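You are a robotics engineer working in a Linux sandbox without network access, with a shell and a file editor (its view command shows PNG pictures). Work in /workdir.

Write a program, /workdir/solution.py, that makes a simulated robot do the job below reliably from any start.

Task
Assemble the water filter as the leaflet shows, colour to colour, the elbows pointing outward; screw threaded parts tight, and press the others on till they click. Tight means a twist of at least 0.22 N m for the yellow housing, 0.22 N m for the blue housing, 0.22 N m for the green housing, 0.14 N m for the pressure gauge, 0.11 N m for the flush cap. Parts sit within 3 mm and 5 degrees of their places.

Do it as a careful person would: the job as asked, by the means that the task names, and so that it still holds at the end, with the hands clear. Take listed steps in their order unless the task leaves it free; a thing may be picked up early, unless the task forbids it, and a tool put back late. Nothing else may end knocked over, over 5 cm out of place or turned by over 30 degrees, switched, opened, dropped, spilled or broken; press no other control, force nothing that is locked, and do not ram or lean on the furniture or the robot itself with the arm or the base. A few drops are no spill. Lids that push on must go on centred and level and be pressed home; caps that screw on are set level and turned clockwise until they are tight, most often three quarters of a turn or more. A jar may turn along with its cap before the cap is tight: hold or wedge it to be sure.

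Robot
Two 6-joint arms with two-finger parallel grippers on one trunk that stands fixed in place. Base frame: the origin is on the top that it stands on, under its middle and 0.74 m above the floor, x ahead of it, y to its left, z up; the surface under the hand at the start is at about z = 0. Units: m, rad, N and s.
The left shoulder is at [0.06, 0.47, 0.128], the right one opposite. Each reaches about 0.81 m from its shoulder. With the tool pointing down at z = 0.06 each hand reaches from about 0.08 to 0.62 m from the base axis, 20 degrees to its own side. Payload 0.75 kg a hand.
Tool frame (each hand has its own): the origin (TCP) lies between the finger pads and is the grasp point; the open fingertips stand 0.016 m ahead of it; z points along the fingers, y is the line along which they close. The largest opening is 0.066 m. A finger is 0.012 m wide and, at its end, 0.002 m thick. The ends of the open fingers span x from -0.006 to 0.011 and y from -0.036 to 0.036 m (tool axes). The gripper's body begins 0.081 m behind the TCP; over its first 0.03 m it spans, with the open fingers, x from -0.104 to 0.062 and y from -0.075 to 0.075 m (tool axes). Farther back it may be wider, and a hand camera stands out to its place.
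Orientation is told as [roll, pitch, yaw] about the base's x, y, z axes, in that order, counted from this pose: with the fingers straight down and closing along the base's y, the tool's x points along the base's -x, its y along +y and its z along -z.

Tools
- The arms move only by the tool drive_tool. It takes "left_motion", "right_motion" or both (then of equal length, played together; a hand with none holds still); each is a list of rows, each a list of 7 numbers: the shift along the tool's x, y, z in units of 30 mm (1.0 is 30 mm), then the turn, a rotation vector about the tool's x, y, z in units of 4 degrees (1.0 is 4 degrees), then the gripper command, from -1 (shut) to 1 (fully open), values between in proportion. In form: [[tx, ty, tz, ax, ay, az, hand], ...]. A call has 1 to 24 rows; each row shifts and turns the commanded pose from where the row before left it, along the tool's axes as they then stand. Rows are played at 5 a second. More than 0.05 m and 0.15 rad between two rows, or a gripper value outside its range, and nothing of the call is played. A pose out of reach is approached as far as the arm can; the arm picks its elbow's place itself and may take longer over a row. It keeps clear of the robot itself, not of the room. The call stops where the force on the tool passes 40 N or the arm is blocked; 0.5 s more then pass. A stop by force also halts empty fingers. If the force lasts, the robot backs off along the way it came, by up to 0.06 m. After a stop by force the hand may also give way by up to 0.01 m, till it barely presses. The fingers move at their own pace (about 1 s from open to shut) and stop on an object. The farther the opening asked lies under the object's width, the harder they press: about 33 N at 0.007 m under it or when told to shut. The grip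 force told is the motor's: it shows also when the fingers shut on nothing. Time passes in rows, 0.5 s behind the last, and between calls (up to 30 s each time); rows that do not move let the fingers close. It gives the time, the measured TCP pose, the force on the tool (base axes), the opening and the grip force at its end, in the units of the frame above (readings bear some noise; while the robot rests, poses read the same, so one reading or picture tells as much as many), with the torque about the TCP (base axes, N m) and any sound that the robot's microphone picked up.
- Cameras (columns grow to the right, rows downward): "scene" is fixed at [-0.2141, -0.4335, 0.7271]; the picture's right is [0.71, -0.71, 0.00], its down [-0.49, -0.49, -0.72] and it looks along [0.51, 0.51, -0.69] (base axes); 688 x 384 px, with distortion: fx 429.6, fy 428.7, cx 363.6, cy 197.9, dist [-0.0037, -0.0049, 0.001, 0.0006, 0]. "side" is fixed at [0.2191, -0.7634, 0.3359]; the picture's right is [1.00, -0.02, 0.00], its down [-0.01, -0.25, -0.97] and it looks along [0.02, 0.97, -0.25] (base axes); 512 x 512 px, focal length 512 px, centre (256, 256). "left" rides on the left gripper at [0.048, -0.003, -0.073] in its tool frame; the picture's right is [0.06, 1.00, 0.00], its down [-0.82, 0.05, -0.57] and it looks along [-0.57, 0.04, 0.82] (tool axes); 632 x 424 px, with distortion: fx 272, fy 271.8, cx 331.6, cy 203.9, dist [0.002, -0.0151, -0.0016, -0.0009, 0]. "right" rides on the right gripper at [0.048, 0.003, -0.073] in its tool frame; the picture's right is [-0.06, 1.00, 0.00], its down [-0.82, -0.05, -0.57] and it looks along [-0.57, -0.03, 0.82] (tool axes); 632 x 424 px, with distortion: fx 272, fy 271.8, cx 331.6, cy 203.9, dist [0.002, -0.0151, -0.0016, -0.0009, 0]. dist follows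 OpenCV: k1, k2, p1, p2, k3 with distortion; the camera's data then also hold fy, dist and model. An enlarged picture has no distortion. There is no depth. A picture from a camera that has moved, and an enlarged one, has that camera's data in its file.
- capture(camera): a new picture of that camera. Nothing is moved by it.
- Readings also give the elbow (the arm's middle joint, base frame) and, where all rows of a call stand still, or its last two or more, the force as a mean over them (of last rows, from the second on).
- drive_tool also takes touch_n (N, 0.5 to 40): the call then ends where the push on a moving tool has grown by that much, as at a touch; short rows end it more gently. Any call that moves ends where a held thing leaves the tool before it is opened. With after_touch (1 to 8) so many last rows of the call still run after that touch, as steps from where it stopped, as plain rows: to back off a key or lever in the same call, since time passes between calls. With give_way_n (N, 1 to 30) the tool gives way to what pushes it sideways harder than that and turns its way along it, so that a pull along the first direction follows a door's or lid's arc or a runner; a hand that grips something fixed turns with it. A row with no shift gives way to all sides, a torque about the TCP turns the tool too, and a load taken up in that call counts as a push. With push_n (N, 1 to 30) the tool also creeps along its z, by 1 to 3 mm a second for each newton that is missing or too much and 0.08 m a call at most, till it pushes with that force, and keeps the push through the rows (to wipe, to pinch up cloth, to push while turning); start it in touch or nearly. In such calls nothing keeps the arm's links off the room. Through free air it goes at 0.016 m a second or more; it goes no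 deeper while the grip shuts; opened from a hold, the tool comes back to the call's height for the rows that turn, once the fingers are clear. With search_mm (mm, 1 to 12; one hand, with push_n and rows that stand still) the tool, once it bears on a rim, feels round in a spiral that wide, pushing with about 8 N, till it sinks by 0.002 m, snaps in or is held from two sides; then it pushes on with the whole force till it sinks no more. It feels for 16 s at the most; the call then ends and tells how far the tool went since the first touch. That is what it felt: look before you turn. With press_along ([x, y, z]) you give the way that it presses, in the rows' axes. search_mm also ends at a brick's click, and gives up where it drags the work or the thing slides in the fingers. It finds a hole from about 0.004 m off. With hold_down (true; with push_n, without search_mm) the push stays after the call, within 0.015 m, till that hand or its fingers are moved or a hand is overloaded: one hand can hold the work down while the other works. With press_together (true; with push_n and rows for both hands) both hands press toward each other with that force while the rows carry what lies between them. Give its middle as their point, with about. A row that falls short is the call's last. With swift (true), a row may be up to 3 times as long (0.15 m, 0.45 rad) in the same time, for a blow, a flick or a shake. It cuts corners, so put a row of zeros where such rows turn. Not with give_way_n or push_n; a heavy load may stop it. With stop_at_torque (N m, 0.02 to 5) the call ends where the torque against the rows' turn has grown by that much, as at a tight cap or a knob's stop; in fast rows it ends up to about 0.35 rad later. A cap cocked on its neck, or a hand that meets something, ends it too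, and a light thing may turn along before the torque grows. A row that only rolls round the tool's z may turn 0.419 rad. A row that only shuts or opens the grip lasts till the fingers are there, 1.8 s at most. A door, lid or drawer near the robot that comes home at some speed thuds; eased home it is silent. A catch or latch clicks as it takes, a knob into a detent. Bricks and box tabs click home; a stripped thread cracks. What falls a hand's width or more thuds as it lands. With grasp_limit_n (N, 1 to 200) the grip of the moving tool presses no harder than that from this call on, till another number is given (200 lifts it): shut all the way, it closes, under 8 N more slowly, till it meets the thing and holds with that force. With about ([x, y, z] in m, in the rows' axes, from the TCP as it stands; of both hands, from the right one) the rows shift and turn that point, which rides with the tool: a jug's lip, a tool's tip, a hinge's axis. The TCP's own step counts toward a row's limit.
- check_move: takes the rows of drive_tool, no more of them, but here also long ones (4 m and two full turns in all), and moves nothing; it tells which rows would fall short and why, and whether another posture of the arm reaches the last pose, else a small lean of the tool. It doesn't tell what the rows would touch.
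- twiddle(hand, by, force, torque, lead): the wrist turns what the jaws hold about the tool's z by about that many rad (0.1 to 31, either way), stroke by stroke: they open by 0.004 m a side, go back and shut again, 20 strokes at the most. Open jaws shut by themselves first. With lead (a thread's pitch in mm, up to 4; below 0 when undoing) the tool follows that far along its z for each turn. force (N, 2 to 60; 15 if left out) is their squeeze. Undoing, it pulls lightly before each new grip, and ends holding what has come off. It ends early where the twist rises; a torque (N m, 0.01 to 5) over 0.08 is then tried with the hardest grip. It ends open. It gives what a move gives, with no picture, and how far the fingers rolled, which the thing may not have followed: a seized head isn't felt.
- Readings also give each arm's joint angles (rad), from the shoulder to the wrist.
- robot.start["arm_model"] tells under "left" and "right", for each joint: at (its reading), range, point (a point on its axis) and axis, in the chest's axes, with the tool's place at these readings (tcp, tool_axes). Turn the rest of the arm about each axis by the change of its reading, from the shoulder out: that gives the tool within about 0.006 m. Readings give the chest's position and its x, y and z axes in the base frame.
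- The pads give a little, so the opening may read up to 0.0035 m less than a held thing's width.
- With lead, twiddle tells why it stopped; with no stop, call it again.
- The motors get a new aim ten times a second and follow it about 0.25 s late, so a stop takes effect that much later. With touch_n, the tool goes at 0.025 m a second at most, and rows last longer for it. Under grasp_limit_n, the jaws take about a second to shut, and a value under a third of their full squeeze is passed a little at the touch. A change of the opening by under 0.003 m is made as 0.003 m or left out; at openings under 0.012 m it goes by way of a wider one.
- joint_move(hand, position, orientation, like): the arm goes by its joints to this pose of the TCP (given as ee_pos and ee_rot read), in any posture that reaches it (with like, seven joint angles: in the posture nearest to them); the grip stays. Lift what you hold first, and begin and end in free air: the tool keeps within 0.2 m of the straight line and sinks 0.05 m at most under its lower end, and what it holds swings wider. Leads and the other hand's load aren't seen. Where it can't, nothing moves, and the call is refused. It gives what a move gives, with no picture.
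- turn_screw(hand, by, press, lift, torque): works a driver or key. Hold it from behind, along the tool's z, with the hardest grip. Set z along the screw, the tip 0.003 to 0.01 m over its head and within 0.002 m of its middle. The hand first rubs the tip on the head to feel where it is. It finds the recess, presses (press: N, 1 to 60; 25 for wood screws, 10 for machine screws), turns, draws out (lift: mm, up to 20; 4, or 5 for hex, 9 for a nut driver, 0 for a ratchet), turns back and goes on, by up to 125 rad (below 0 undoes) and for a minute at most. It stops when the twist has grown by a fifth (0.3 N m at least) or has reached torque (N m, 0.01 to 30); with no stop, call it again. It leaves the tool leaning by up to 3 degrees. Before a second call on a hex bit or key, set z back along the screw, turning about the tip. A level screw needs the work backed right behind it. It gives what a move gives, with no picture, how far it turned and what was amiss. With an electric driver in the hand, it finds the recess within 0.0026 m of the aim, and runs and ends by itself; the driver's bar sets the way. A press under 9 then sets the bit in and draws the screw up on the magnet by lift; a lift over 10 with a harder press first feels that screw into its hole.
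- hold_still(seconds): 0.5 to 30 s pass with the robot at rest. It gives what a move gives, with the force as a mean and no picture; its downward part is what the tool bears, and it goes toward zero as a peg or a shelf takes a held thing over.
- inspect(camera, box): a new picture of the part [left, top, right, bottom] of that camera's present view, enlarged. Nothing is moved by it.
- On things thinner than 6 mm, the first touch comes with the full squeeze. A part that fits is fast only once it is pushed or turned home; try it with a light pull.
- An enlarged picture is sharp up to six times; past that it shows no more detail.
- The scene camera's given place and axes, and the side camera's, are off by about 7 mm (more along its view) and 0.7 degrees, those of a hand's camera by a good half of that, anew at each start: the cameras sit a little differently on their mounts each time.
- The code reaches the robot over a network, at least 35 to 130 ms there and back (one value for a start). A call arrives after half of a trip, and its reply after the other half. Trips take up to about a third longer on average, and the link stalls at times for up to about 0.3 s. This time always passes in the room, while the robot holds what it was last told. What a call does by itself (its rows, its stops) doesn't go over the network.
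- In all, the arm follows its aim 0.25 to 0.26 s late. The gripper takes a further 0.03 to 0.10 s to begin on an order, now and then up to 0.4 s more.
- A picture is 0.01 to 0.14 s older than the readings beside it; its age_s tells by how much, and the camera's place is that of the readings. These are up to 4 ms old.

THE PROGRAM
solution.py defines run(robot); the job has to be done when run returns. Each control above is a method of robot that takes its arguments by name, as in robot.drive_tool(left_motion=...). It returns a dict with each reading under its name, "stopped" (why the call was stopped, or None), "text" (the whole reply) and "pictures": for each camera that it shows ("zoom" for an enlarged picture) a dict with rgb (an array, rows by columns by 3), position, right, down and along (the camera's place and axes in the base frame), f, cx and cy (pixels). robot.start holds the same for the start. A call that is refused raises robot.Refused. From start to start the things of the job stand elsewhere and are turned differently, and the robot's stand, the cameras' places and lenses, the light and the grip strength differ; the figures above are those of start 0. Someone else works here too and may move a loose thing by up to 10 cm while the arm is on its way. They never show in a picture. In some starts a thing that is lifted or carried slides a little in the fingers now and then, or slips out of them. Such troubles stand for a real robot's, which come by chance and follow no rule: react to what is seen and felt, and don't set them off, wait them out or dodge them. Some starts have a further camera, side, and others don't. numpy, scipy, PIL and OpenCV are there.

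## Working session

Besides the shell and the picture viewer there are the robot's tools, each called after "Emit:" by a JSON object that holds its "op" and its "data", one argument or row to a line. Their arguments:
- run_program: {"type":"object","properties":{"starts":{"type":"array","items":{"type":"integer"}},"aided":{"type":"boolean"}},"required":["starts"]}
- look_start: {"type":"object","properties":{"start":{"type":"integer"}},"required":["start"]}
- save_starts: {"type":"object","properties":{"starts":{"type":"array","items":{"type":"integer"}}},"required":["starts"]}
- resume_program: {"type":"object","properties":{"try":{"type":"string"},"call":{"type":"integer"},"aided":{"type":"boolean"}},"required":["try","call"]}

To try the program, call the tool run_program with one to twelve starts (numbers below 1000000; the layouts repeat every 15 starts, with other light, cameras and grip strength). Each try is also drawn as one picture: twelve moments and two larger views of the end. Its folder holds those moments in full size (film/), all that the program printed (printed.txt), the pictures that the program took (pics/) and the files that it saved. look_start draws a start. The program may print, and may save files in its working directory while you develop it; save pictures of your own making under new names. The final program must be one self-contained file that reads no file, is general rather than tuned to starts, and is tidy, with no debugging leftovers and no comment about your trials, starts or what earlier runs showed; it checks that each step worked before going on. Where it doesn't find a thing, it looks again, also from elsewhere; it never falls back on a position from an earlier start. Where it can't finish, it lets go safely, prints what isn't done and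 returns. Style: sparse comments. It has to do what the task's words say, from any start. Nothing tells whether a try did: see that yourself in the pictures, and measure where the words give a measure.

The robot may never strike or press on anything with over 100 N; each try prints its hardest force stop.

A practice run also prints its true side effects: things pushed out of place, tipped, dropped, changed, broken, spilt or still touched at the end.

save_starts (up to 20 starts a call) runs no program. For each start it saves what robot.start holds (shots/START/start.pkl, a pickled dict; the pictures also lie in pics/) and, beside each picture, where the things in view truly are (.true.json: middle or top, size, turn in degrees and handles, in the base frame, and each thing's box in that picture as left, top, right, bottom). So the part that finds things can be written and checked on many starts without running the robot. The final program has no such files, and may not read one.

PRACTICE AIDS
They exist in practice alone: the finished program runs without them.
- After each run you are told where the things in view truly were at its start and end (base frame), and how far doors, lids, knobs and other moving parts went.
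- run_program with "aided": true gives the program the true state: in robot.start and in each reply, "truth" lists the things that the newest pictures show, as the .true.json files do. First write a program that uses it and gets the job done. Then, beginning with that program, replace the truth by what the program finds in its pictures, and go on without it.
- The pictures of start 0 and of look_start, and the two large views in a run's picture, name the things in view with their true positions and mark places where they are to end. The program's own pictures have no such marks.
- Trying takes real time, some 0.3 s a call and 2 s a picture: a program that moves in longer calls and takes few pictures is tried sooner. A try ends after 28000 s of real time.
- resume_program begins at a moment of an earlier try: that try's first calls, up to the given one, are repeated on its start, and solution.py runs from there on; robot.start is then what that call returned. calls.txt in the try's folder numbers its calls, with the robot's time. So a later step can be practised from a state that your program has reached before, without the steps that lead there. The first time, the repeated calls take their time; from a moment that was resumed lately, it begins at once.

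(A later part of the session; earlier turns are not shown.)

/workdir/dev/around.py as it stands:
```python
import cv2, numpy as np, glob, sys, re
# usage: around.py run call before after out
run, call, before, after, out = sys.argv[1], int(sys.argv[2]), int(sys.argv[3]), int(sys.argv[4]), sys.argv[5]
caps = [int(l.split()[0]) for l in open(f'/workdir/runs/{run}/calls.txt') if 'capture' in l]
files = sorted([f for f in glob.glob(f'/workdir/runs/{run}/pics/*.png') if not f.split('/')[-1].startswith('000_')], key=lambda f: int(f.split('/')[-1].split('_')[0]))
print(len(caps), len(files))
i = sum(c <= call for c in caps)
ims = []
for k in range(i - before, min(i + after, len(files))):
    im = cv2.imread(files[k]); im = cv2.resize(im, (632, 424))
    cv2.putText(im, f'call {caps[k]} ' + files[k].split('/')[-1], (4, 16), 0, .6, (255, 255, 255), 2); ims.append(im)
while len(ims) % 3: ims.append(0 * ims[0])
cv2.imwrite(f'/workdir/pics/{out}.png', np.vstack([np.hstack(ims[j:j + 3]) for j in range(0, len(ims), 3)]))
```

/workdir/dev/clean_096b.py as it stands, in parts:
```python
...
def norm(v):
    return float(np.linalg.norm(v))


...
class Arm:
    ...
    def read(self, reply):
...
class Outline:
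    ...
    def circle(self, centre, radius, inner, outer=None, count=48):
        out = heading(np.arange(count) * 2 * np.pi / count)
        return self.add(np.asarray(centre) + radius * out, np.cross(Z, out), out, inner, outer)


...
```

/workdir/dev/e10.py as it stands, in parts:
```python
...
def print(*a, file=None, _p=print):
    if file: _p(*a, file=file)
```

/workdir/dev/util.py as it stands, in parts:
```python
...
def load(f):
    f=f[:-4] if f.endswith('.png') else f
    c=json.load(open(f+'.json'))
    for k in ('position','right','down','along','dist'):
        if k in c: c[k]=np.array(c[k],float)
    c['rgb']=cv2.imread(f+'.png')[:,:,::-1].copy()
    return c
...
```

View /workdir/pics/a145.png

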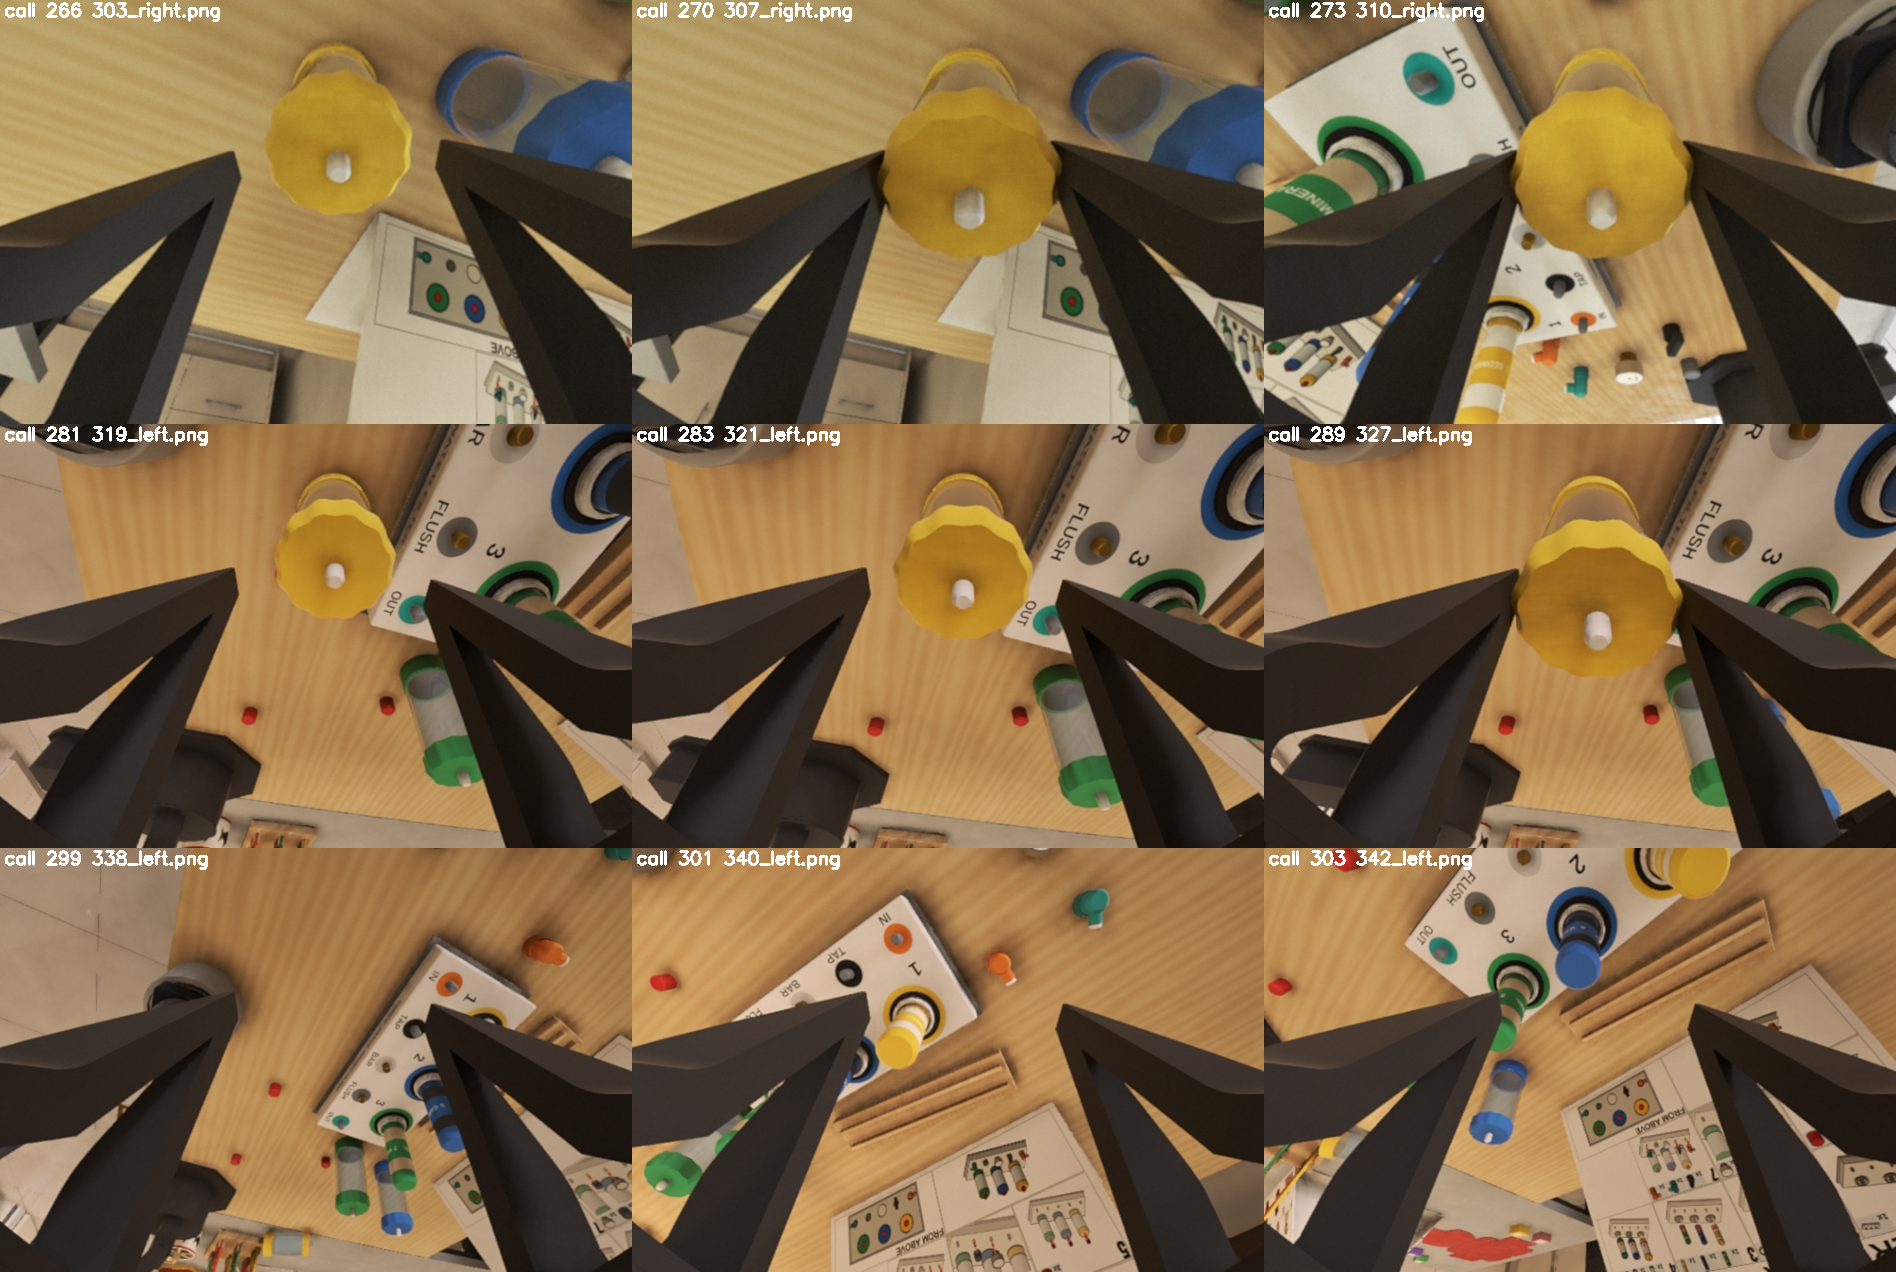

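```bash
cd /workdir; for s in 137 138; do echo == $s; cat runs/105_start$s/printed.txt; grep -n joint_move runs/105_start$s/calls.txt | tr '\n' ';'; echo; done
python3 - <<'E'
import cv2, numpy as np, glob
ims=[]
for s in range(136,148):
    f=sorted(glob.glob(f'/workdir/runs/105_start{s}/pics/*.png'), key=lambda f:int(f.split('/')[-1].split('_')[0]))[-1]
    im=cv2.imread(f)[20:424,130:480].copy(); cv2.putText(im,str(s),(4,20),0,.7,(255,255,255),2); ims.append(im)
cv2.imwrite('/workdir/pics/flush105.png',np.vstack([np.hstack(ims[i:i+4]) for i in range(0,12,4)]))
E
```

```text
== 137
flush cap: the hand was stopped
flush cap: the hand was stopped
The filter is assembled.
1:1 0.8 s joint_move;2:2 1.6 s joint_move;350:350 548.2 s joint_move;431:431 714.1 s joint_move;490:490 844.5 s joint_move;715:715 1188.1 s joint_move;750:750 1245.3 s joint_move;768:768 1268.8 s joint_move;789:789 1297.8 s joint_move;808:808 1323.3 s joint_move;809:809 1324.2 s joint_move;871:871 1420.3 s joint_move;872:872 1421.1 s joint_move;939:939 1522.1 s joint_move;1060:1060 1764.9 s joint_move;1080:1080 1790.6 s joint_move;
== 138
green housing: the hand was stopped
The filter is assembled.
1:1 0.8 s joint_move;2:2 1.6 s joint_move;335:335 544.2 s joint_move;411:411 708.3 s joint_move;441:441 759.6 s joint_move;442:442 760.4 s joint_move;550:550 967.4 s joint_move;805:805 1350.5 s joint_move;936:936 1596.6 s joint_move;
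```

View /workdir/pics/flush105.png

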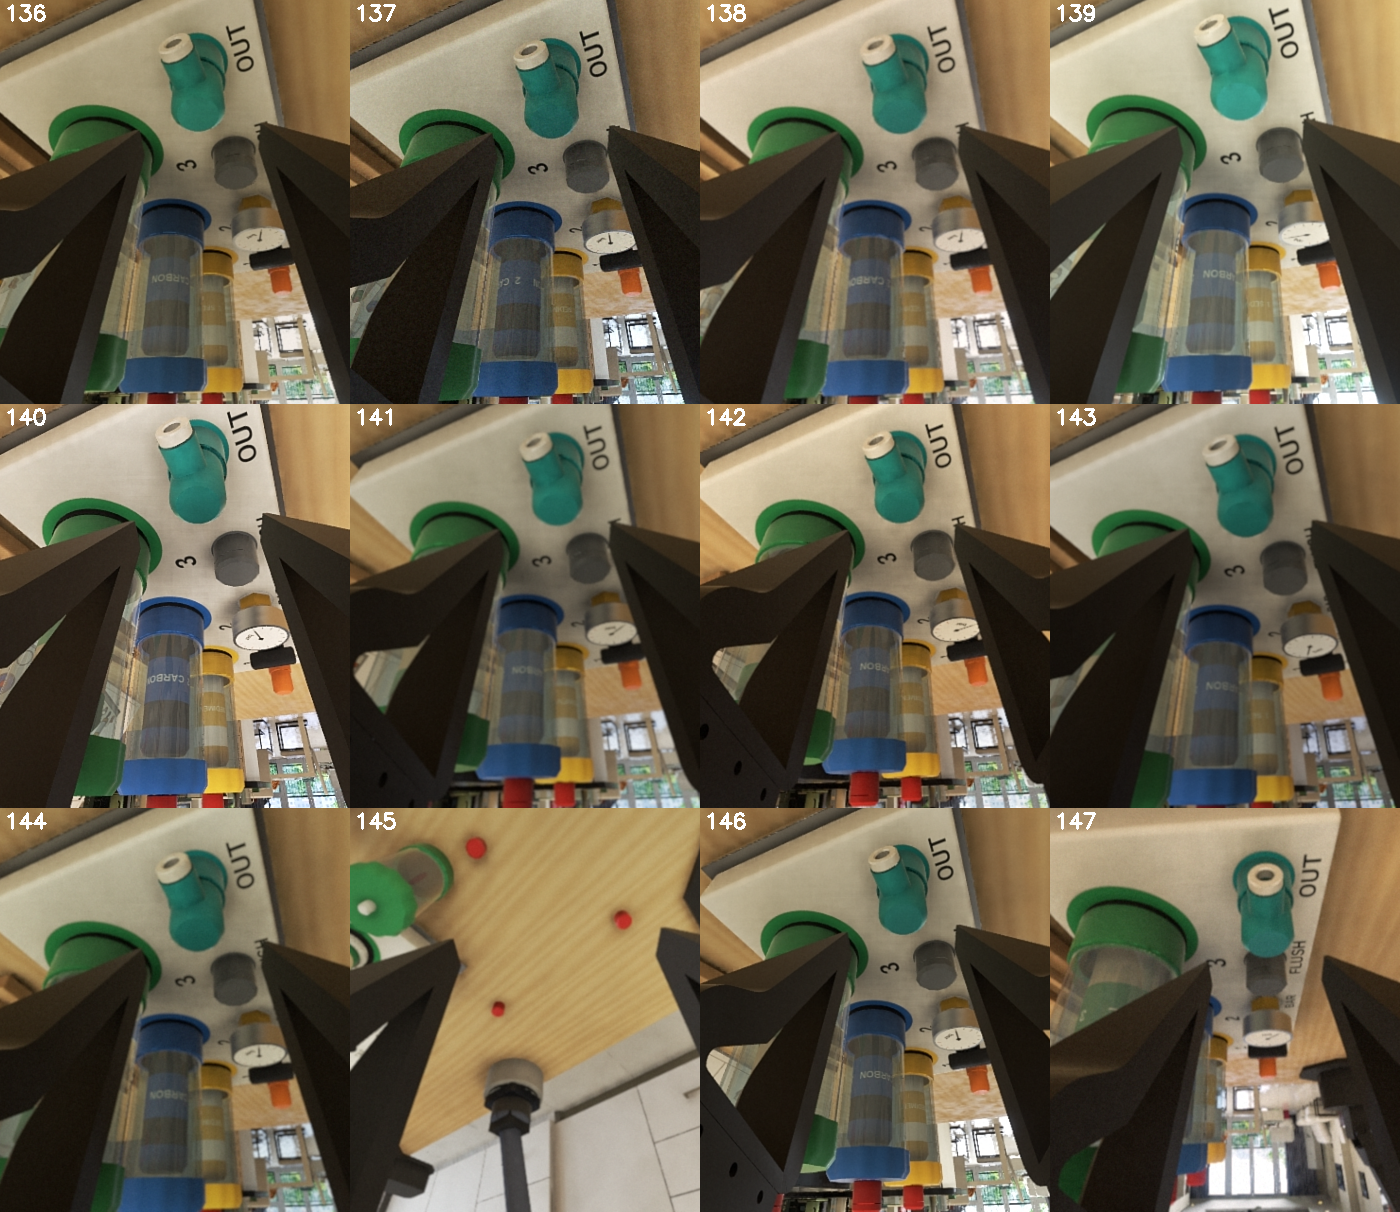

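View /workdir/runs/105_start145/film.png

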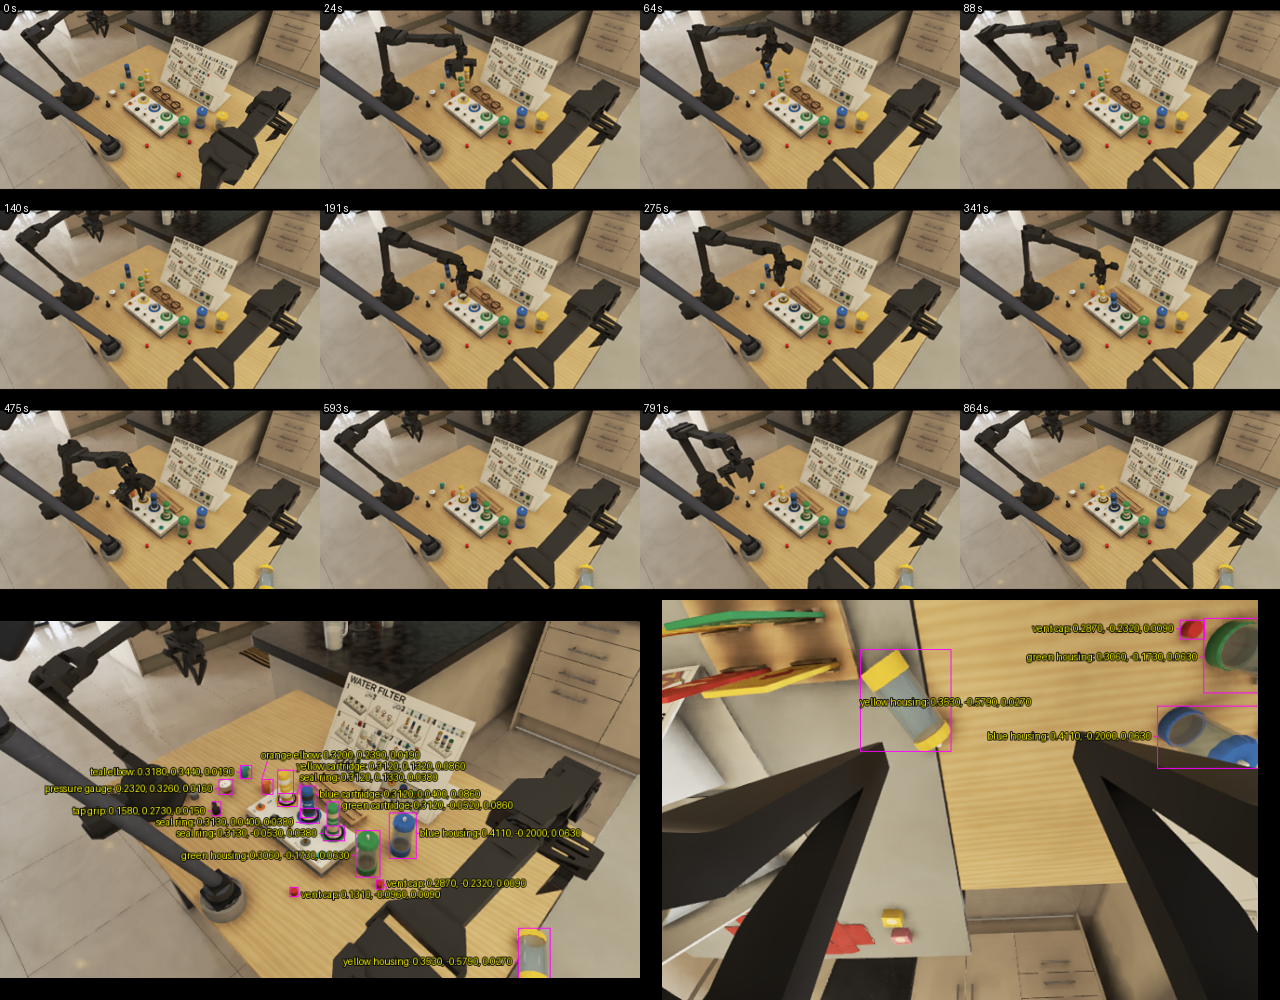

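```bash
cd /workdir; python3 dev/around.py 105_start137 807 1 2 t1; python3 dev/around.py 105_start137 870 1 2 t2; python3 dev/around.py 105_start138 440 1 2 t3
python3 - <<'E'
import cv2, numpy as np
cv2.imwrite('/workdir/pics/stops105.png', np.vstack([cv2.imread(f'/workdir/pics/t{i}.png') for i in (1,2,3)]))
E
cat dev/case.py dev/e14.py dev/harness.py dev/mk.sh; ls shots | head -40
```

```text
212 212
212 212
206 206
CASE='090_start109/calib.pkl'; WHICH=('flush cap','pressure gauge','blue housing')
def run(robot):
    job = resume(robot, CASE); job.seats = job.seats[:UNTIL]; full(job); job.finish()


import pickle, io, os, sys, time as _time
LOG = open('log.txt', 'w', buffering=1)
np.set_printoptions(suppress=True, linewidth=200, precision=4)
def log(*a):
    print('[%d]' % SPY.n, *[np.round(x, 2) if isinstance(x, (np.ndarray, float)) else x for x in a], file=LOG)
class Spy:
    def __init__(s, r): s.r = r; s.n = 0; s.start = r.start; s.Refused = r.Refused; s.truth = r.start.get('truth'); s.last = r.start; s.all = []
    def watch(s, out):
        now = things(); old = s.__dict__.setdefault('old', {}); L = out if 't' in out else s.last
        for name in {t['name'] for t in now}:
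            P = [t for t in now if t['name'] == name]
            for t in P:
                c = np.array(t['centre']); d = min([norm(c - o) for o in old.get(name, [])], default=0)
                far = min(norm(c - L[k + '_ee_pos']) for k in SIDES)
                if d > 0.004 and far > (0.075 if 'housing' in name else 0.035) and (name in old): log('MOVED', name, t['centre'], t['tilt'], 'by', d * 1000, 'hand', far * 1000)
            if len(P) >= len(old.get(name, [])): old[name] = [np.array(t['centre']) for t in P]
            else: old[name] = (old[name] + [np.array(t['centre']) for t in P])[-6:]
    def __getattr__(s, k):
        f = getattr(s.r, k)
        def g(**kw):
            out = f(**kw); s.n += 1
            if out.get('truth'): s.truth = out['truth']; s.watch(out)
            if 't' in out: s.last = out
            extra = [l for l in out['text'].split('\n') if l.strip() and 'joints allow' not in l and not l.startswith(('t:', 'left_', 'right_', 'chest', 'truth', 'stops so far'))] if k not in ('capture', 'inspect', 'check_move') else []
            if extra or out.get('stopped'): log('   ', k, out.get('stopped') or '', ' | '.join(extra)[:400])
            return out
        return g
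class _P(pickle.Pickler):
    def persistent_id(s, o):
        if isinstance(o, Spy): return ('spy', 0)
        if isinstance(o, type) and globals().get(o.__name__) is o and o.__module__ == __name__: return ('cls', o.__name__)
        if isinstance(o, Shape): return ('shape', [k for k, v in SHAPES.items() if v is o][0])
class _U(pickle.Unpickler):
    def persistent_load(s, p): return SPY if p[0] == 'spy' else globals()[p[1]] if p[0] == 'cls' else SHAPES[p[1]]
def save(obj, name=None):
    with open(name or 'state_%d.pkl' % SPY.n, 'wb') as f: _P(f).dump((SPY.n, obj))
    if not name: log('saved')
def load(path, n=None):
    SPY.n, obj = _U(open('/workdir/runs/' + path, 'rb')).load(); SPY.n = n or SPY.n; return obj
def spy(robot):
    global SPY; SPY = Spy(robot); return SPY
def things():
    t = SPY.truth; return t if isinstance(t, list) else t['things']
def tpose(t):
    y = np.radians(t['yaw']) + {'orange elbow': np.pi, 'tap grip': np.pi / 2}.get(t['name'], 0)
    return Pose([*t['centre'][:2], t['foot_top_z'][0]], turn(Z * y))
def zoom(cam, P, size):
    c = SPY.cams[cam]; d = np.array(P) - c['position']; z = d @ c['along']
    u, v = c['cx'] + c['f'] * (d @ c['right']) / z, c['cy'] + c['f'] * (d @ c['down']) / z
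    H, W = c['rgb'].shape[:2]; h = size * c['f'] / z / 2; w = h * W / H
    u = np.clip(u, w, W - w); v = np.clip(v, h, H - h)
    r = SPY.inspect(camera=cam, box=[int(max(0, u - w)), int(max(0, v - h)), int(min(W, u + w)), int(min(H, v + h))]); log('zoom', cam); return r
def show(view, items, name, **extra):
    im = np.clip(view.image * 215, 0, 255).astype(np.uint8)[..., ::-1].copy()
    im[view.hidden > .5] = im[view.hidden > .5] * .7 + np.array([40, 0, 40])
    for P, col in items:
        if len(P):
            for u in np.round(view.project(np.array(P))).astype(int):
                if 0 <= u[0] < im.shape[1] and 0 <= u[1] < im.shape[0]: im[u[1], u[0]] = col
    cv2.imwrite('v%04d_%s.png' % (SPY.n, name), im)
    with open('v%04d_%s.pkl' % (SPY.n, name), 'wb') as f: pickle.dump(dict(raw=np.clip(view.raw,0,255).astype(np.uint8), white=view.white, p=view.pose.p, R=view.pose.R, hidden=view.hidden.astype(np.uint8), focal=view.focal, centre=view.centre, **extra), f)

#!/bin/bash
# usage: mk.sh testfile  -> solution.py = src parts + testfile
cd /workdir; cat src/[1-8]*.py "$@" > solution.py; python3 -m py_compile solution.py && echo built $(wc -l < solution.py)
0
1
10
11
12
13
14
2
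22
3
39
4
5
6
7
8
9
```

View /workdir/pics/stops105.png

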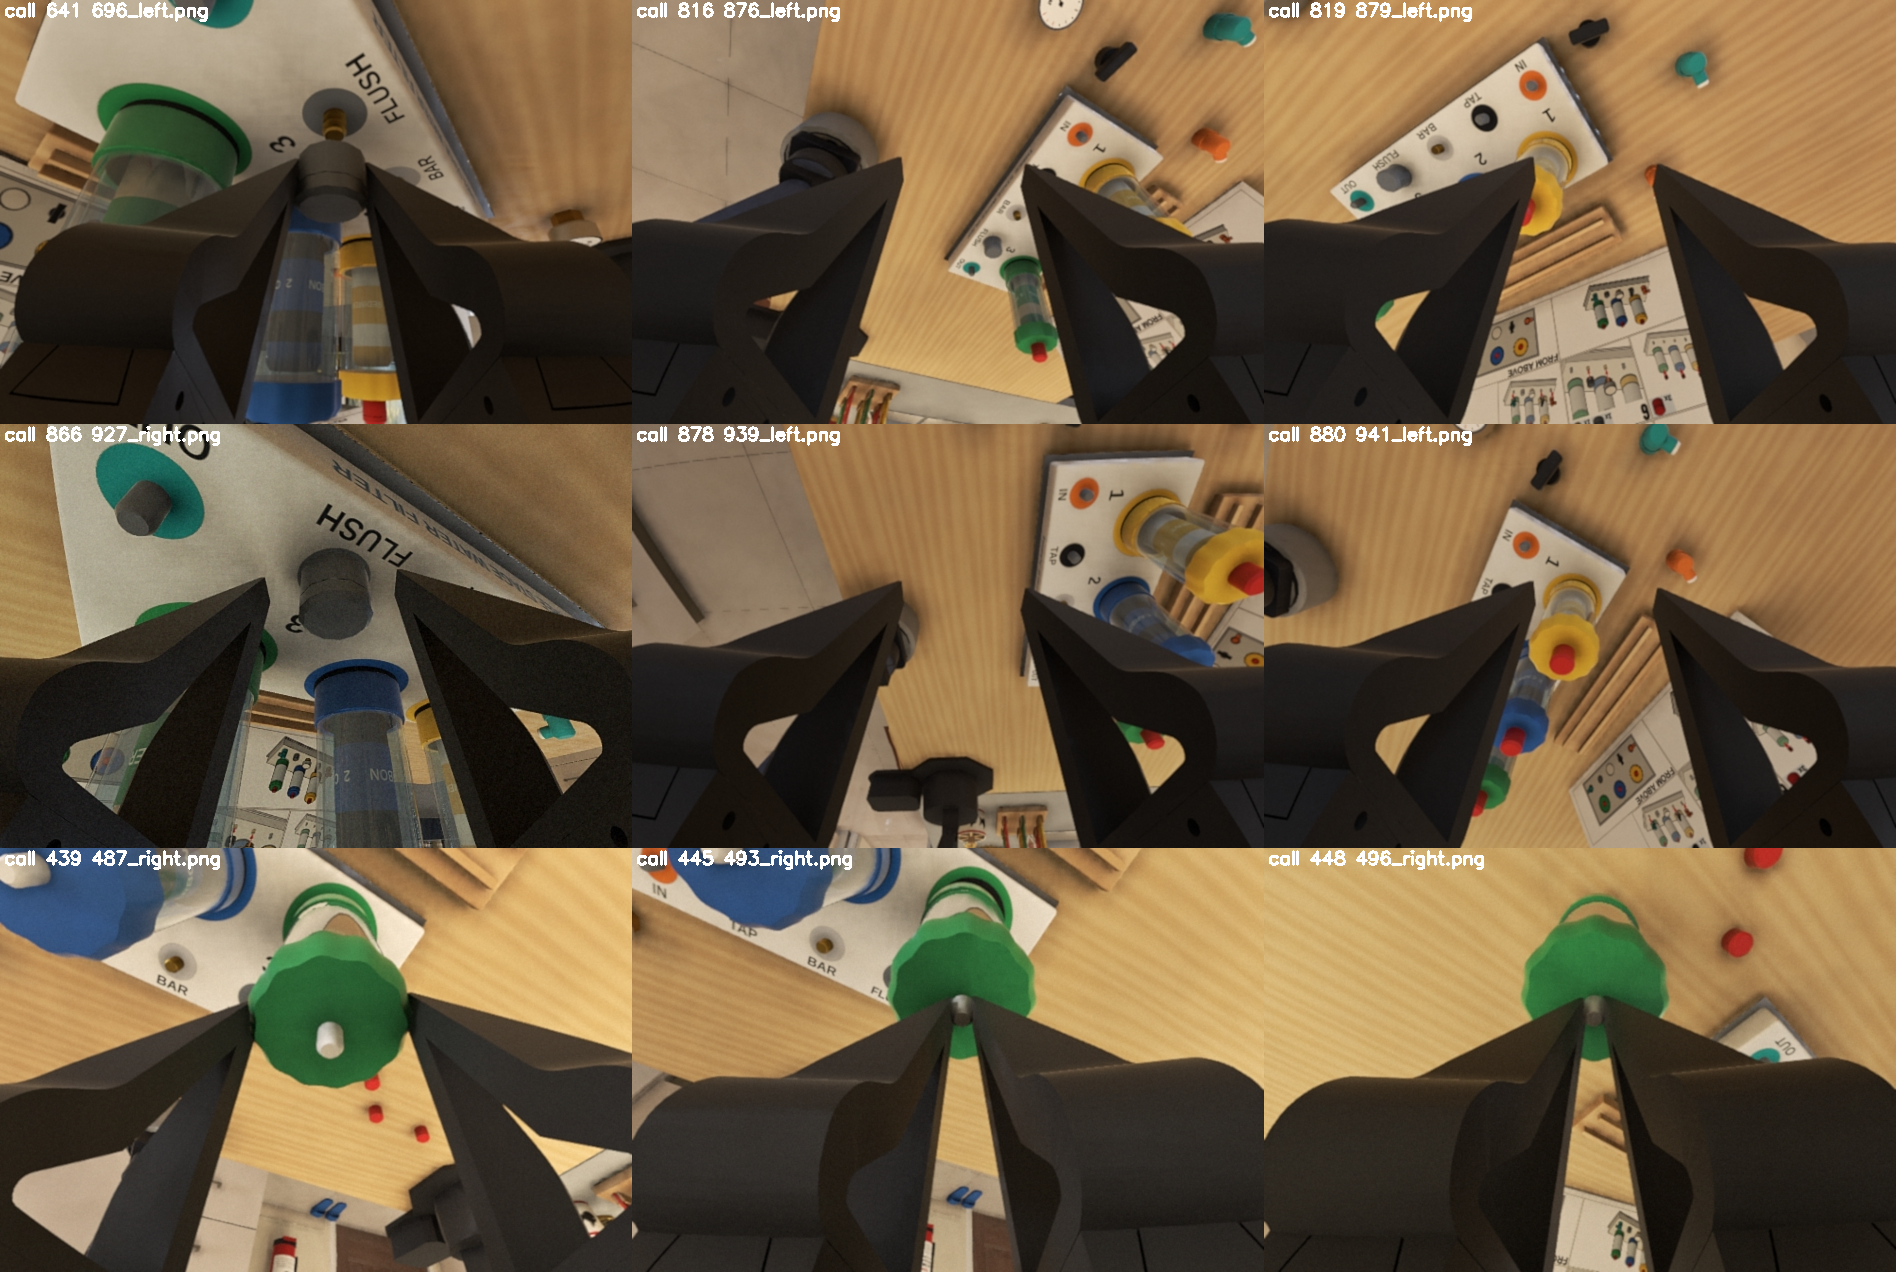

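```bash
cd /workdir; for r in 103_start134 104_start134; do echo == $r; ls runs/$r | head -20; tail -25 runs/$r/solution.py; cat runs/$r/printed.txt | cut -c1-400 | head -30; done; cat dev/exp.py dev/e1.py
```

```text
== 103_start134
== 104_start134

def tr(name):
    if not SPY.truth: return ''
    L = [t for t in things() if t['name'] == name]
    if len(L) > 1 and JOB and JOB.arm: L = [min(L, key=lambda t: norm(np.array(t['centre']) - JOB.arm.tool.p))]
    return [(t['centre'], t['yaw'], t['tilt']) for t in L]
JOB = None
def dbg(view, part, pose, tag, extra=(), **kw):
    P = part.shape(pose.inv(view.pose.p)).points
    show(view, [(pose(np.array(P)) if len(P) else [], (255, 0, 255)), (extra, (0, 255, 0))], tag, part=part.name, pp=pose.p, pR=pose.R, **kw)
def resume(robot, path, n=None):
    global JOB
    spy(robot); JOB, SPY.cams = load(path, n)
    for a, o in zip(JOB.bench.arms, JOB.bench.arms[::-1]): a.__dict__.setdefault('clicked', False); a.aim_known = True; a.read(robot.start); a.partner = o
    JOB.__dict__.setdefault('tried', None); JOB.seats = JOB.__dict__.get('all', JOB.seats); JOB.bench.__dict__.setdefault('mishaps', []); JOB.bench.rounds = max(JOB.bench.__dict__.get('rounds', 0), 0)
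    for p in JOB.bench.parts: p.__dict__.setdefault('threaded', False); p.__dict__.setdefault('across', 0.)
    return JOB
def go(job, until=99):
    for seat in job.seats[:until]:
        if not seat.done:
            log('STEP', seat.label)
            job.fit(seat); save((job, SPY.cams))

def dump(name, views):
    out = [dict(raw=np.clip(v.raw, 0, 255).astype(np.uint8), white=v.white, p=v.pose.p, R=v.pose.R, hidden=v.hidden.astype(np.uint8), focal=v.focal, centre=v.centre) for v in views if v]
    b = JOB.bench
    pickle.dump(dict(views=out, mp=b.manifold.p, mR=b.manifold.R, truth=SPY.truth), open(name + '.pkl', 'wb'))
def topple(job, part, spot, yaw, lean=1.2, rise=0.012):
    b = job.bench; job.part = part; pl = Planner(b, part)
    starts = [(pl.best_turn(a, part.pose, yaws, l, aside), l, a, aside) for a in b.arms for l in (-0.3, 0, 0.3) for aside, yaws in pl.grips(False)]
    (c, y), l, a, aside = min(starts, key=lambda s: s[0][0] + 2 * s[1])
    job.take(Leg(a, part.shape.hand(y, l, aside), None, l))
    best = (np.inf, None)
    for sp in [np.array([*spot, 0])] if spot else pl.spots([a]):
        for dy in np.arange(-1.5, 1.6, .3):
            for ln in (lean, lean - .15, lean - .3):
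                tool = Pose(sp, tool_axes(bearing(sp - a.chain.shoulder) + dy, ln)); tool = tool.moved(-((tool @ job.grip)(Z * part.shape.height / 2) - sp) * [1, 1, 0])
                low = min((tool @ job.grip)(part.shape.skin)[:, 2].min() - rise, tool(hand_points(.066))[:, 2].min() - .012); tool = tool.moved(-Z * low)
                best = min(best, (pl.cost(a, tool) + (dy - yaw) ** 2 + 10 * (lean - ln), tool), key=first_item)
    log('topple', part.name, best[0], best[1].p)
    job.carry(best[1] @ job.grip, 0.0); a.jaws(.066); job.grip = None; part.pose = None
    a.move(a.tool.moved(Z * .08)); log('TOPPLED', tr(part.name))

def full(job):
    import traceback
    try: job.work()
    except Exception: log('EXC', traceback.format_exc())
    log('DONE', sum(bool(s.part) for s in job.seats), 'MB', __import__('resource').getrusage(0).ru_maxrss // 1024)

Arm.force = property(lambda s: np.array(s.reply.get(s.side + '_mean force', s.reply[s.side + '_ft_force'])))
def run(robot):
    global JOB
    JOB = Job(spy(robot)); full(JOB); JOB.finish()tail: cannot open 'runs/103_start134/solution.py' for reading: No such file or directory
cat: runs/103_start134/printed.txt: No such file or directory
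tail: cannot open 'runs/104_start134/solution.py' for reading: No such file or directory
cat: runs/104_start134/printed.txt: No such file or directory
```

```bash
cd /workdir; sed -n 641,960p runs/105_start137/calls.txt | awk '{printf "%s %s %s; ", $1, $2, substr($4,1,2)} NR%12==0 {print ""}'; echo; for r in runs/09[678]_start1* runs/105_start*; do echo -n "$r $(wc -l < $r/calls.txt): "; grep joint_move $r/calls.txt | awk 'NR>2{printf "%s ", $1}'; echo; done
```

```text
641 1035.0 ca; 642 1036.9 dr; 643 1038.5 dr; 644 1040.1 dr; 645 1041.6 dr; 646 1043.2 dr; 647 1044.8 dr; 648 1046.4 dr; 649 1047.6 dr; 650 1048.5 dr; 651 1053.8 dr; 652 1054.8 dr; 
653 1055.9 dr; 654 1059.3 dr; 655 1060.9 dr; 656 1062.7 dr; 657 1064.5 dr; 658 1066.0 dr; 659 1072.2 dr; 660 1073.0 dr; 661 1074.6 dr; 662 1078.0 dr; 663 1079.6 dr; 664 1081.4 dr; 
665 1083.0 dr; 666 1084.6 dr; 667 1086.2 dr; 668 1087.8 dr; 669 1091.5 dr; 670 1092.3 dr; 671 1093.9 dr; 672 1097.4 dr; 673 1099.0 dr; 674 1100.6 dr; 675 1105.6 dr; 676 1106.5 dr; 
677 1108.5 dr; 678 1111.9 dr; 679 1113.5 dr; 680 1115.4 dr; 681 1117.0 dr; 682 1118.6 dr; 683 1120.2 dr; 684 1121.8 dr; 685 1123.5 dr; 686 1128.5 dr; 687 1129.3 dr; 688 1130.9 dr; 
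689 1134.3 dr; 690 1135.9 dr; 691 1137.5 dr; 692 1140.9 dr; 693 1141.7 dr; 694 1143.1 dr; 695 1146.5 dr; 696 1148.1 dr; 697 1149.7 dr; 698 1151.3 dr; 699 1152.9 dr; 700 1157.5 dr; 
701 1158.2 dr; 702 1160.1 dr; 703 1163.5 dr; 704 1165.0 dr; 705 1166.8 dr; 706 1168.4 dr; 707 1170.0 dr; 708 1175.5 dr; 709 1176.4 dr; 710 1177.3 dr; 711 1181.0 dr; 712 1182.6 dr; 
713 1184.4 dr; 714 1187.3 dr; 715 1188.1 jo; 716 1189.4 dr; 717 1190.4 dr; 718 1191.4 dr; 719 1192.3 dr; 720 1193.3 dr; 721 1194.5 dr; 722 1195.4 dr; 723 1196.4 dr; 724 1197.4 dr; 
725 1198.4 dr; 726 1199.4 dr; 727 1200.2 dr; 728 1201.6 dr; 729 1203.6 dr; 730 1205.2 dr; 731 1206.7 dr; 732 1208.3 dr; 733 1210.1 dr; 734 1213.5 dr; 735 1214.3 dr; 736 1215.3 dr; 
737 1218.7 dr; 738 1220.2 dr; 739 1221.8 dr; 740 1223.4 dr; 741 1228.0 dr; 742 1228.8 dr; 743 1229.8 dr; 744 1233.2 dr; 745 1234.8 dr; 746 1236.4 dr; 747 1237.9 dr; 748 1240.1 dr; 
749 1244.5 dr; 750 1245.3 jo; 751 1246.5 dr; 752 1247.5 dr; 753 1248.5 dr; 754 1249.5 dr; 755 1250.5 dr; 756 1251.5 dr; 757 1252.4 dr; 758 1253.4 dr; 759 1254.5 dr; 760 1255.5 dr; 
761 1256.5 dr; 762 1257.3 dr; 763 1259.3 dr; 764 1261.5 dr; 765 1263.1 dr; 766 1264.7 dr; 767 1268.0 dr; 768 1268.8 jo; 769 1270.0 dr; 770 1271.0 dr; 771 1272.0 dr; 772 1273.0 dr; 
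773 1274.0 dr; 774 1275.0 dr; 775 1276.0 dr; 776 1277.0 dr; 777 1278.0 dr; 778 1279.0 dr; 779 1279.9 dr; 780 1280.7 dr; 781 1282.3 dr; 782 1284.9 dr; 783 1286.5 dr; 784 1288.3 dr; 
785 1289.9 dr; 786 1291.5 dr; 787 1293.0 dr; 788 1297.0 dr; 789 1297.8 jo; 790 1298.6 dr; 791 1299.6 dr; 792 1300.6 dr; 793 1301.6 dr; 794 1302.5 dr; 795 1303.5 dr; 796 1304.5 dr; 
797 1305.5 dr; 798 1306.5 dr; 799 1307.5 dr; 800 1308.4 dr; 801 1309.2 dr; 802 1310.4 dr; 803 1312.6 dr; 804 1314.2 dr; 805 1315.8 dr; 806 1317.4 dr; 807 1322.5 dr; 808 1323.3 jo; 
809 1324.2 jo; 810 1325.0 dr; 811 1326.8 dr; 812 1332.2 dr; 813 1334.0 dr; 814 1334.8 dr; 815 1338.4 dr; 816 1338.5 ca; 817 1340.5 dr; 818 1341.2 dr; 819 1341.4 ca; 820 1343.0 dr; 
821 1343.0 ca; 822 1344.6 dr; 823 1344.7 ca; 824 1346.7 dr; 825 1346.8 ca; 826 1349.8 dr; 827 1349.9 ca; 828 1352.9 dr; 829 1353.0 ca; 830 1356.2 dr; 831 1356.3 ca; 832 1358.5 dr; 
833 1358.6 ca; 834 1360.7 dr; 835 1360.8 ca; 836 1364.0 dr; 837 1364.1 ca; 838 1368.4 dr; 839 1372.0 dr; 840 1372.1 ca; 841 1374.1 dr; 842 1374.2 ca; 843 1376.0 dr; 844 1376.0 ca; 
845 1377.6 dr; 846 1377.7 ca; 847 1379.9 dr; 848 1380.7 dr; 849 1380.8 ca; 850 1383.8 dr; 851 1383.9 ca; 852 1386.9 dr; 853 1387.7 dr; 854 1387.8 ca; 855 1391.0 dr; 856 1391.1 ca; 
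857 1393.3 dr; 858 1393.4 ca; 859 1395.4 dr; 860 1395.5 ca; 861 1398.7 dr; 862 1398.8 ca; 863 1408.2 dr; 864 1408.2 ca; 865 1410.5 dr; 866 1410.5 ca; 867 1412.1 dr; 868 1413.0 dr; 
869 1417.6 dr; 870 1419.5 dr; 871 1420.3 jo; 872 1421.1 jo; 873 1421.9 dr; 874 1423.3 dr; 875 1428.7 dr; 876 1429.9 dr; 877 1433.5 dr; 878 1433.6 ca; 879 1435.4 dr; 880 1435.5 ca; 
881 1436.9 dr; 882 1437.7 dr; 883 1437.8 ca; 884 1439.4 dr; 885 1439.5 ca; 886 1441.5 dr; 887 1441.6 ca; 888 1444.1 dr; 889 1444.8 dr; 890 1444.9 ca; 891 1448.2 dr; 892 1448.3 ca; 
893 1451.3 dr; 894 1451.3 ca; 895 1453.5 dr; 896 1453.6 ca; 897 1455.6 dr; 898 1455.7 ca; 899 1458.9 dr; 900 1459.0 ca; 901 1464.2 dr; 902 1467.8 dr; 903 1468.0 ca; 904 1469.8 dr; 
905 1469.9 ca; 906 1471.3 dr; 907 1471.4 ca; 908 1473.0 dr; 909 1473.8 dr; 910 1473.9 ca; 911 1476.0 dr; 912 1476.0 ca; 913 1478.5 dr; 914 1478.5 ca; 915 1481.8 dr; 916 1481.9 ca; 
917 1484.9 dr; 918 1485.0 ca; 919 1487.2 dr; 920 1487.3 ca; 921 1489.3 dr; 922 1489.4 ca; 923 1492.7 dr; 924 1492.7 ca; 925 1502.7 dr; 926 1502.8 ca; 927 1504.9 dr; 928 1506.5 dr; 
929 1506.6 ca; 930 1508.3 dr; 931 1510.1 dr; 932 1511.7 dr; 933 1513.3 dr; 934 1515.1 dr; 935 1516.7 dr; 936 1517.9 dr; 937 1519.2 dr; 938 1521.3 dr; 939 1522.1 jo; 940 1523.4 dr; 
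941 1524.4 dr; 942 1525.4 dr; 943 1526.4 dr; 944 1527.3 dr; 945 1528.3 dr; 946 1533.7 dr; 947 1539.1 dr; 948 1539.9 dr; 949 1541.0 dr; 950 1542.2 dr; 951 1542.3 ca; 952 1548.4 dr; 
953 1549.2 dr; 954 1552.5 dr; 955 1553.3 dr; 956 1553.4 ca; 957 1555.4 dr; 958 1557.2 dr; 959 1557.2 ca; 960 1559.1 dr; 
runs/096_start112 : 
runs/096_start113 : 
runs/096_start114 : 
runs/096_start115 : 
runs/096_start116 : 
runs/096_start117 : 
runs/096_start118 : 
runs/096_start119 : 
runs/096_start120 : 
runs/096_start121 : 
runs/096_start122 : 
runs/096_start123 : 
runs/097_start115 : 
runs/098_start124 : 
runs/098_start125 : 
runs/098_start126 : 
runs/098_start127 : 
runs/098_start128 : 
runs/098_start129 : 
runs/098_start130 : 
runs/098_start131 : 
runs/098_start132 : 
runs/098_start133 : 
runs/098_start134 : 
runs/098_start135 : 
runs/105_start136 1030: 310 384 440 879 
runs/105_start137 1255: 350 431 490 715 750 768 789 808 809 871 872 939 1060 1080 
runs/105_start138 1097: 335 411 441 442 550 805 936 
runs/105_start139 1022: 327 345 421 476 706 861 
runs/105_start140 1027: 326 402 455 678 792 811 
runs/105_start141 1053: 320 393 448 470 784 904 
runs/105_start142 1004: 318 392 445 635 674 698 835 
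runs/105_start143 1048: 334 404 461 745 878 
runs/105_start144 1040: 325 400 460 481 500 740 859 878 
runs/105_start145 531: 291 292 
runs/105_start146 1096: 351 424 488 794 
runs/105_start147 1044: 304 377 430 662 777 796 bash: runs/096_start112/calls.txt: No such file or directory
grep: runs/096_start112/calls.txt: No such file or directory
bash: runs/096_start113/calls.txt: No such file or directory
grep: runs/096_start113/calls.txt: No such file or directory
bash: runs/096_start114/calls.txt: No such file or directory
grep: runs/096_start114/calls.txt: No such file or directory
bash: runs/096_start115/calls.txt: No such file or directory
grep: runs/096_start115/calls.txt: No such file or directory
bash: runs/096_start116/calls.txt: No such file or directory
grep: runs/096_start116/calls.txt: No such file or directory
bash: runs/096_start117/calls.txt: No such file or directory
grep: runs/096_start117/calls.txt: No such file or directory
bash: runs/096_start118/calls.txt: No such file or directory
grep: runs/096_start118/calls.txt: No such file or directory
bash: runs/096_start119/calls.txt: No such file or directory
grep: runs/096_start119/calls.txt: No such file or directory
bash: runs/096_start120/calls.txt: No such file or directory
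grep: runs/096_start120/calls.txt: No such file or directory
bash: runs/096_start121/calls.txt: No such file or directory
grep: runs/096_start121/calls.txt: No such file or directory
bash: runs/096_start122/calls.txt: No such file or directory
grep: runs/096_start122/calls.txt: No such file or directory
bash: runs/096_start123/calls.txt: No such file or directory
grep: runs/096_start123/calls.txt: No such file or directory
bash: runs/097_start115/calls.txt: No such file or directory
grep: runs/097_start115/calls.txt: No such file or directory
bash: runs/098_start124/calls.txt: No such file or directory
grep: runs/098_start124/calls.txt: No such file or directory
bash: runs/098_start125/calls.txt: No such file or directory
grep: runs/098_start125/calls.txt: No such file or directory
bash: runs/098_start126/calls.txt: No such file or directory
grep: runs/098_start126/calls.txt: No such file or directory
bash: runs/098_start127/calls.txt: No such file or directory
grep: runs/098_start127/calls.txt: No such file or directory
bash: runs/098_start128/calls.txt: No such file or directory
grep: runs/098_start128/calls.txt: No such file or directory
bash: runs/098_start129/calls.txt: No such file or directory
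grep: runs/098_start129/calls.txt: No such file or directory
bash: runs/098_start130/calls.txt: No such file or directory
grep: runs/098_start130/calls.txt: No such file or directory
bash: runs/098_start131/calls.txt: No such file or directory
grep: runs/098_start131/calls.txt: No such file or directory
bash: runs/098_start132/calls.txt: No such file or directory
grep: runs/098_start132/calls.txt: No such file or directory
bash: runs/098_start133/calls.txt: No such file or directory
grep: runs/098_start133/calls.txt: No such file or directory
bash: runs/098_start134/calls.txt: No such file or directory
grep: runs/098_start134/calls.txt: No such file or directory
bash: runs/098_start135/calls.txt: No such file or directory
grep: runs/098_start135/calls.txt: No such file or directory
```

```bash
cd /workdir; python3 - <<'E'
import cv2, numpy as np, glob, json
def best(run, P, n, cam):
    out=[]
    for f in glob.glob(f'runs/{run}/pics/*_{cam}.json'):
        c=json.load(open(f)); c=c.get('camera',c); d=np.array(P)-c['position']; z=d@c['along']
        if z<=0: continue
        u,v=(d@c['right'])/z,(d@c['down'])/z
        if abs(u)<1.05 and abs(v)<0.72: out.append((np.linalg.norm(d),f,np.array(c['position'])))
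    out.sort(key=lambda o:o[0]); keep=[]
    for o in out:
        if all(np.linalg.norm(o[2]-k[2])>0.07 for k in keep): keep.append(o)
    return [k[1] for k in keep[:n]]
print(open(glob.glob('runs/105_start145/pics/*_right.json')[0]).read()[:600])
fs=best('105_start145',(0.3,-0.68,0.03),4,'right')+best('105_start138',(0.3,-0.68,0.03),1,'right')+best('105_start141',(0.3,-0.68,0.03),1,'right')+best('105_start145',(0.35,0.68,0.0),2,'left')+best('105_start141',(0.35,0.68,0.0),1,'left')
ims=[]
for f in fs:
    im=cv2.imread(f.replace('.json','.png')); c=json.load(open(f)); c=c.get('camera',c)
    for x in np.arange(0,0.71,0.1):
        for y in (-0.7,-0.6,-0.5,0.5,0.6,0.7):
            d=np.array([x,y,0])-c['position']; z=d@c['along']
            if z>0.02:
                u,v=int(c['cx']+272*(d@c['right'])/z),int(c['cy']+272*(d@c['down'])/z)
                cv2.circle(im,(u,v),2,(255,0,255),-1); cv2.putText(im,f'{x:.1f},{y:.1f}',(u+3,v),0,.33,(255,0,0),1)
    cv2.putText(im,f[5:],(4,16),0,.5,(255,255,255),1); ims.append(im)
while len(ims)%3: ims.append(0*ims[0])
cv2.imwrite('pics/edge.png',np.vstack([np.hstack(ims[j:j+3]) for j in range(0,len(ims),3)]))
E
```

```text
{"position": [0.0872, -0.2149, 0.3218], "right": [-0.9494, 0.3134, -0.021], "down": [0.2478, 0.7885, 0.563], "along": [0.193, 0.5293, -0.8262], "f": 272.0, "cx": 331.6, "cy": 203.9, "fy": 271.8, "dist": [0.002, -0.0151, -0.0016, -0.0009, 0], "model": "radial", "age_s": 0.04}
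```

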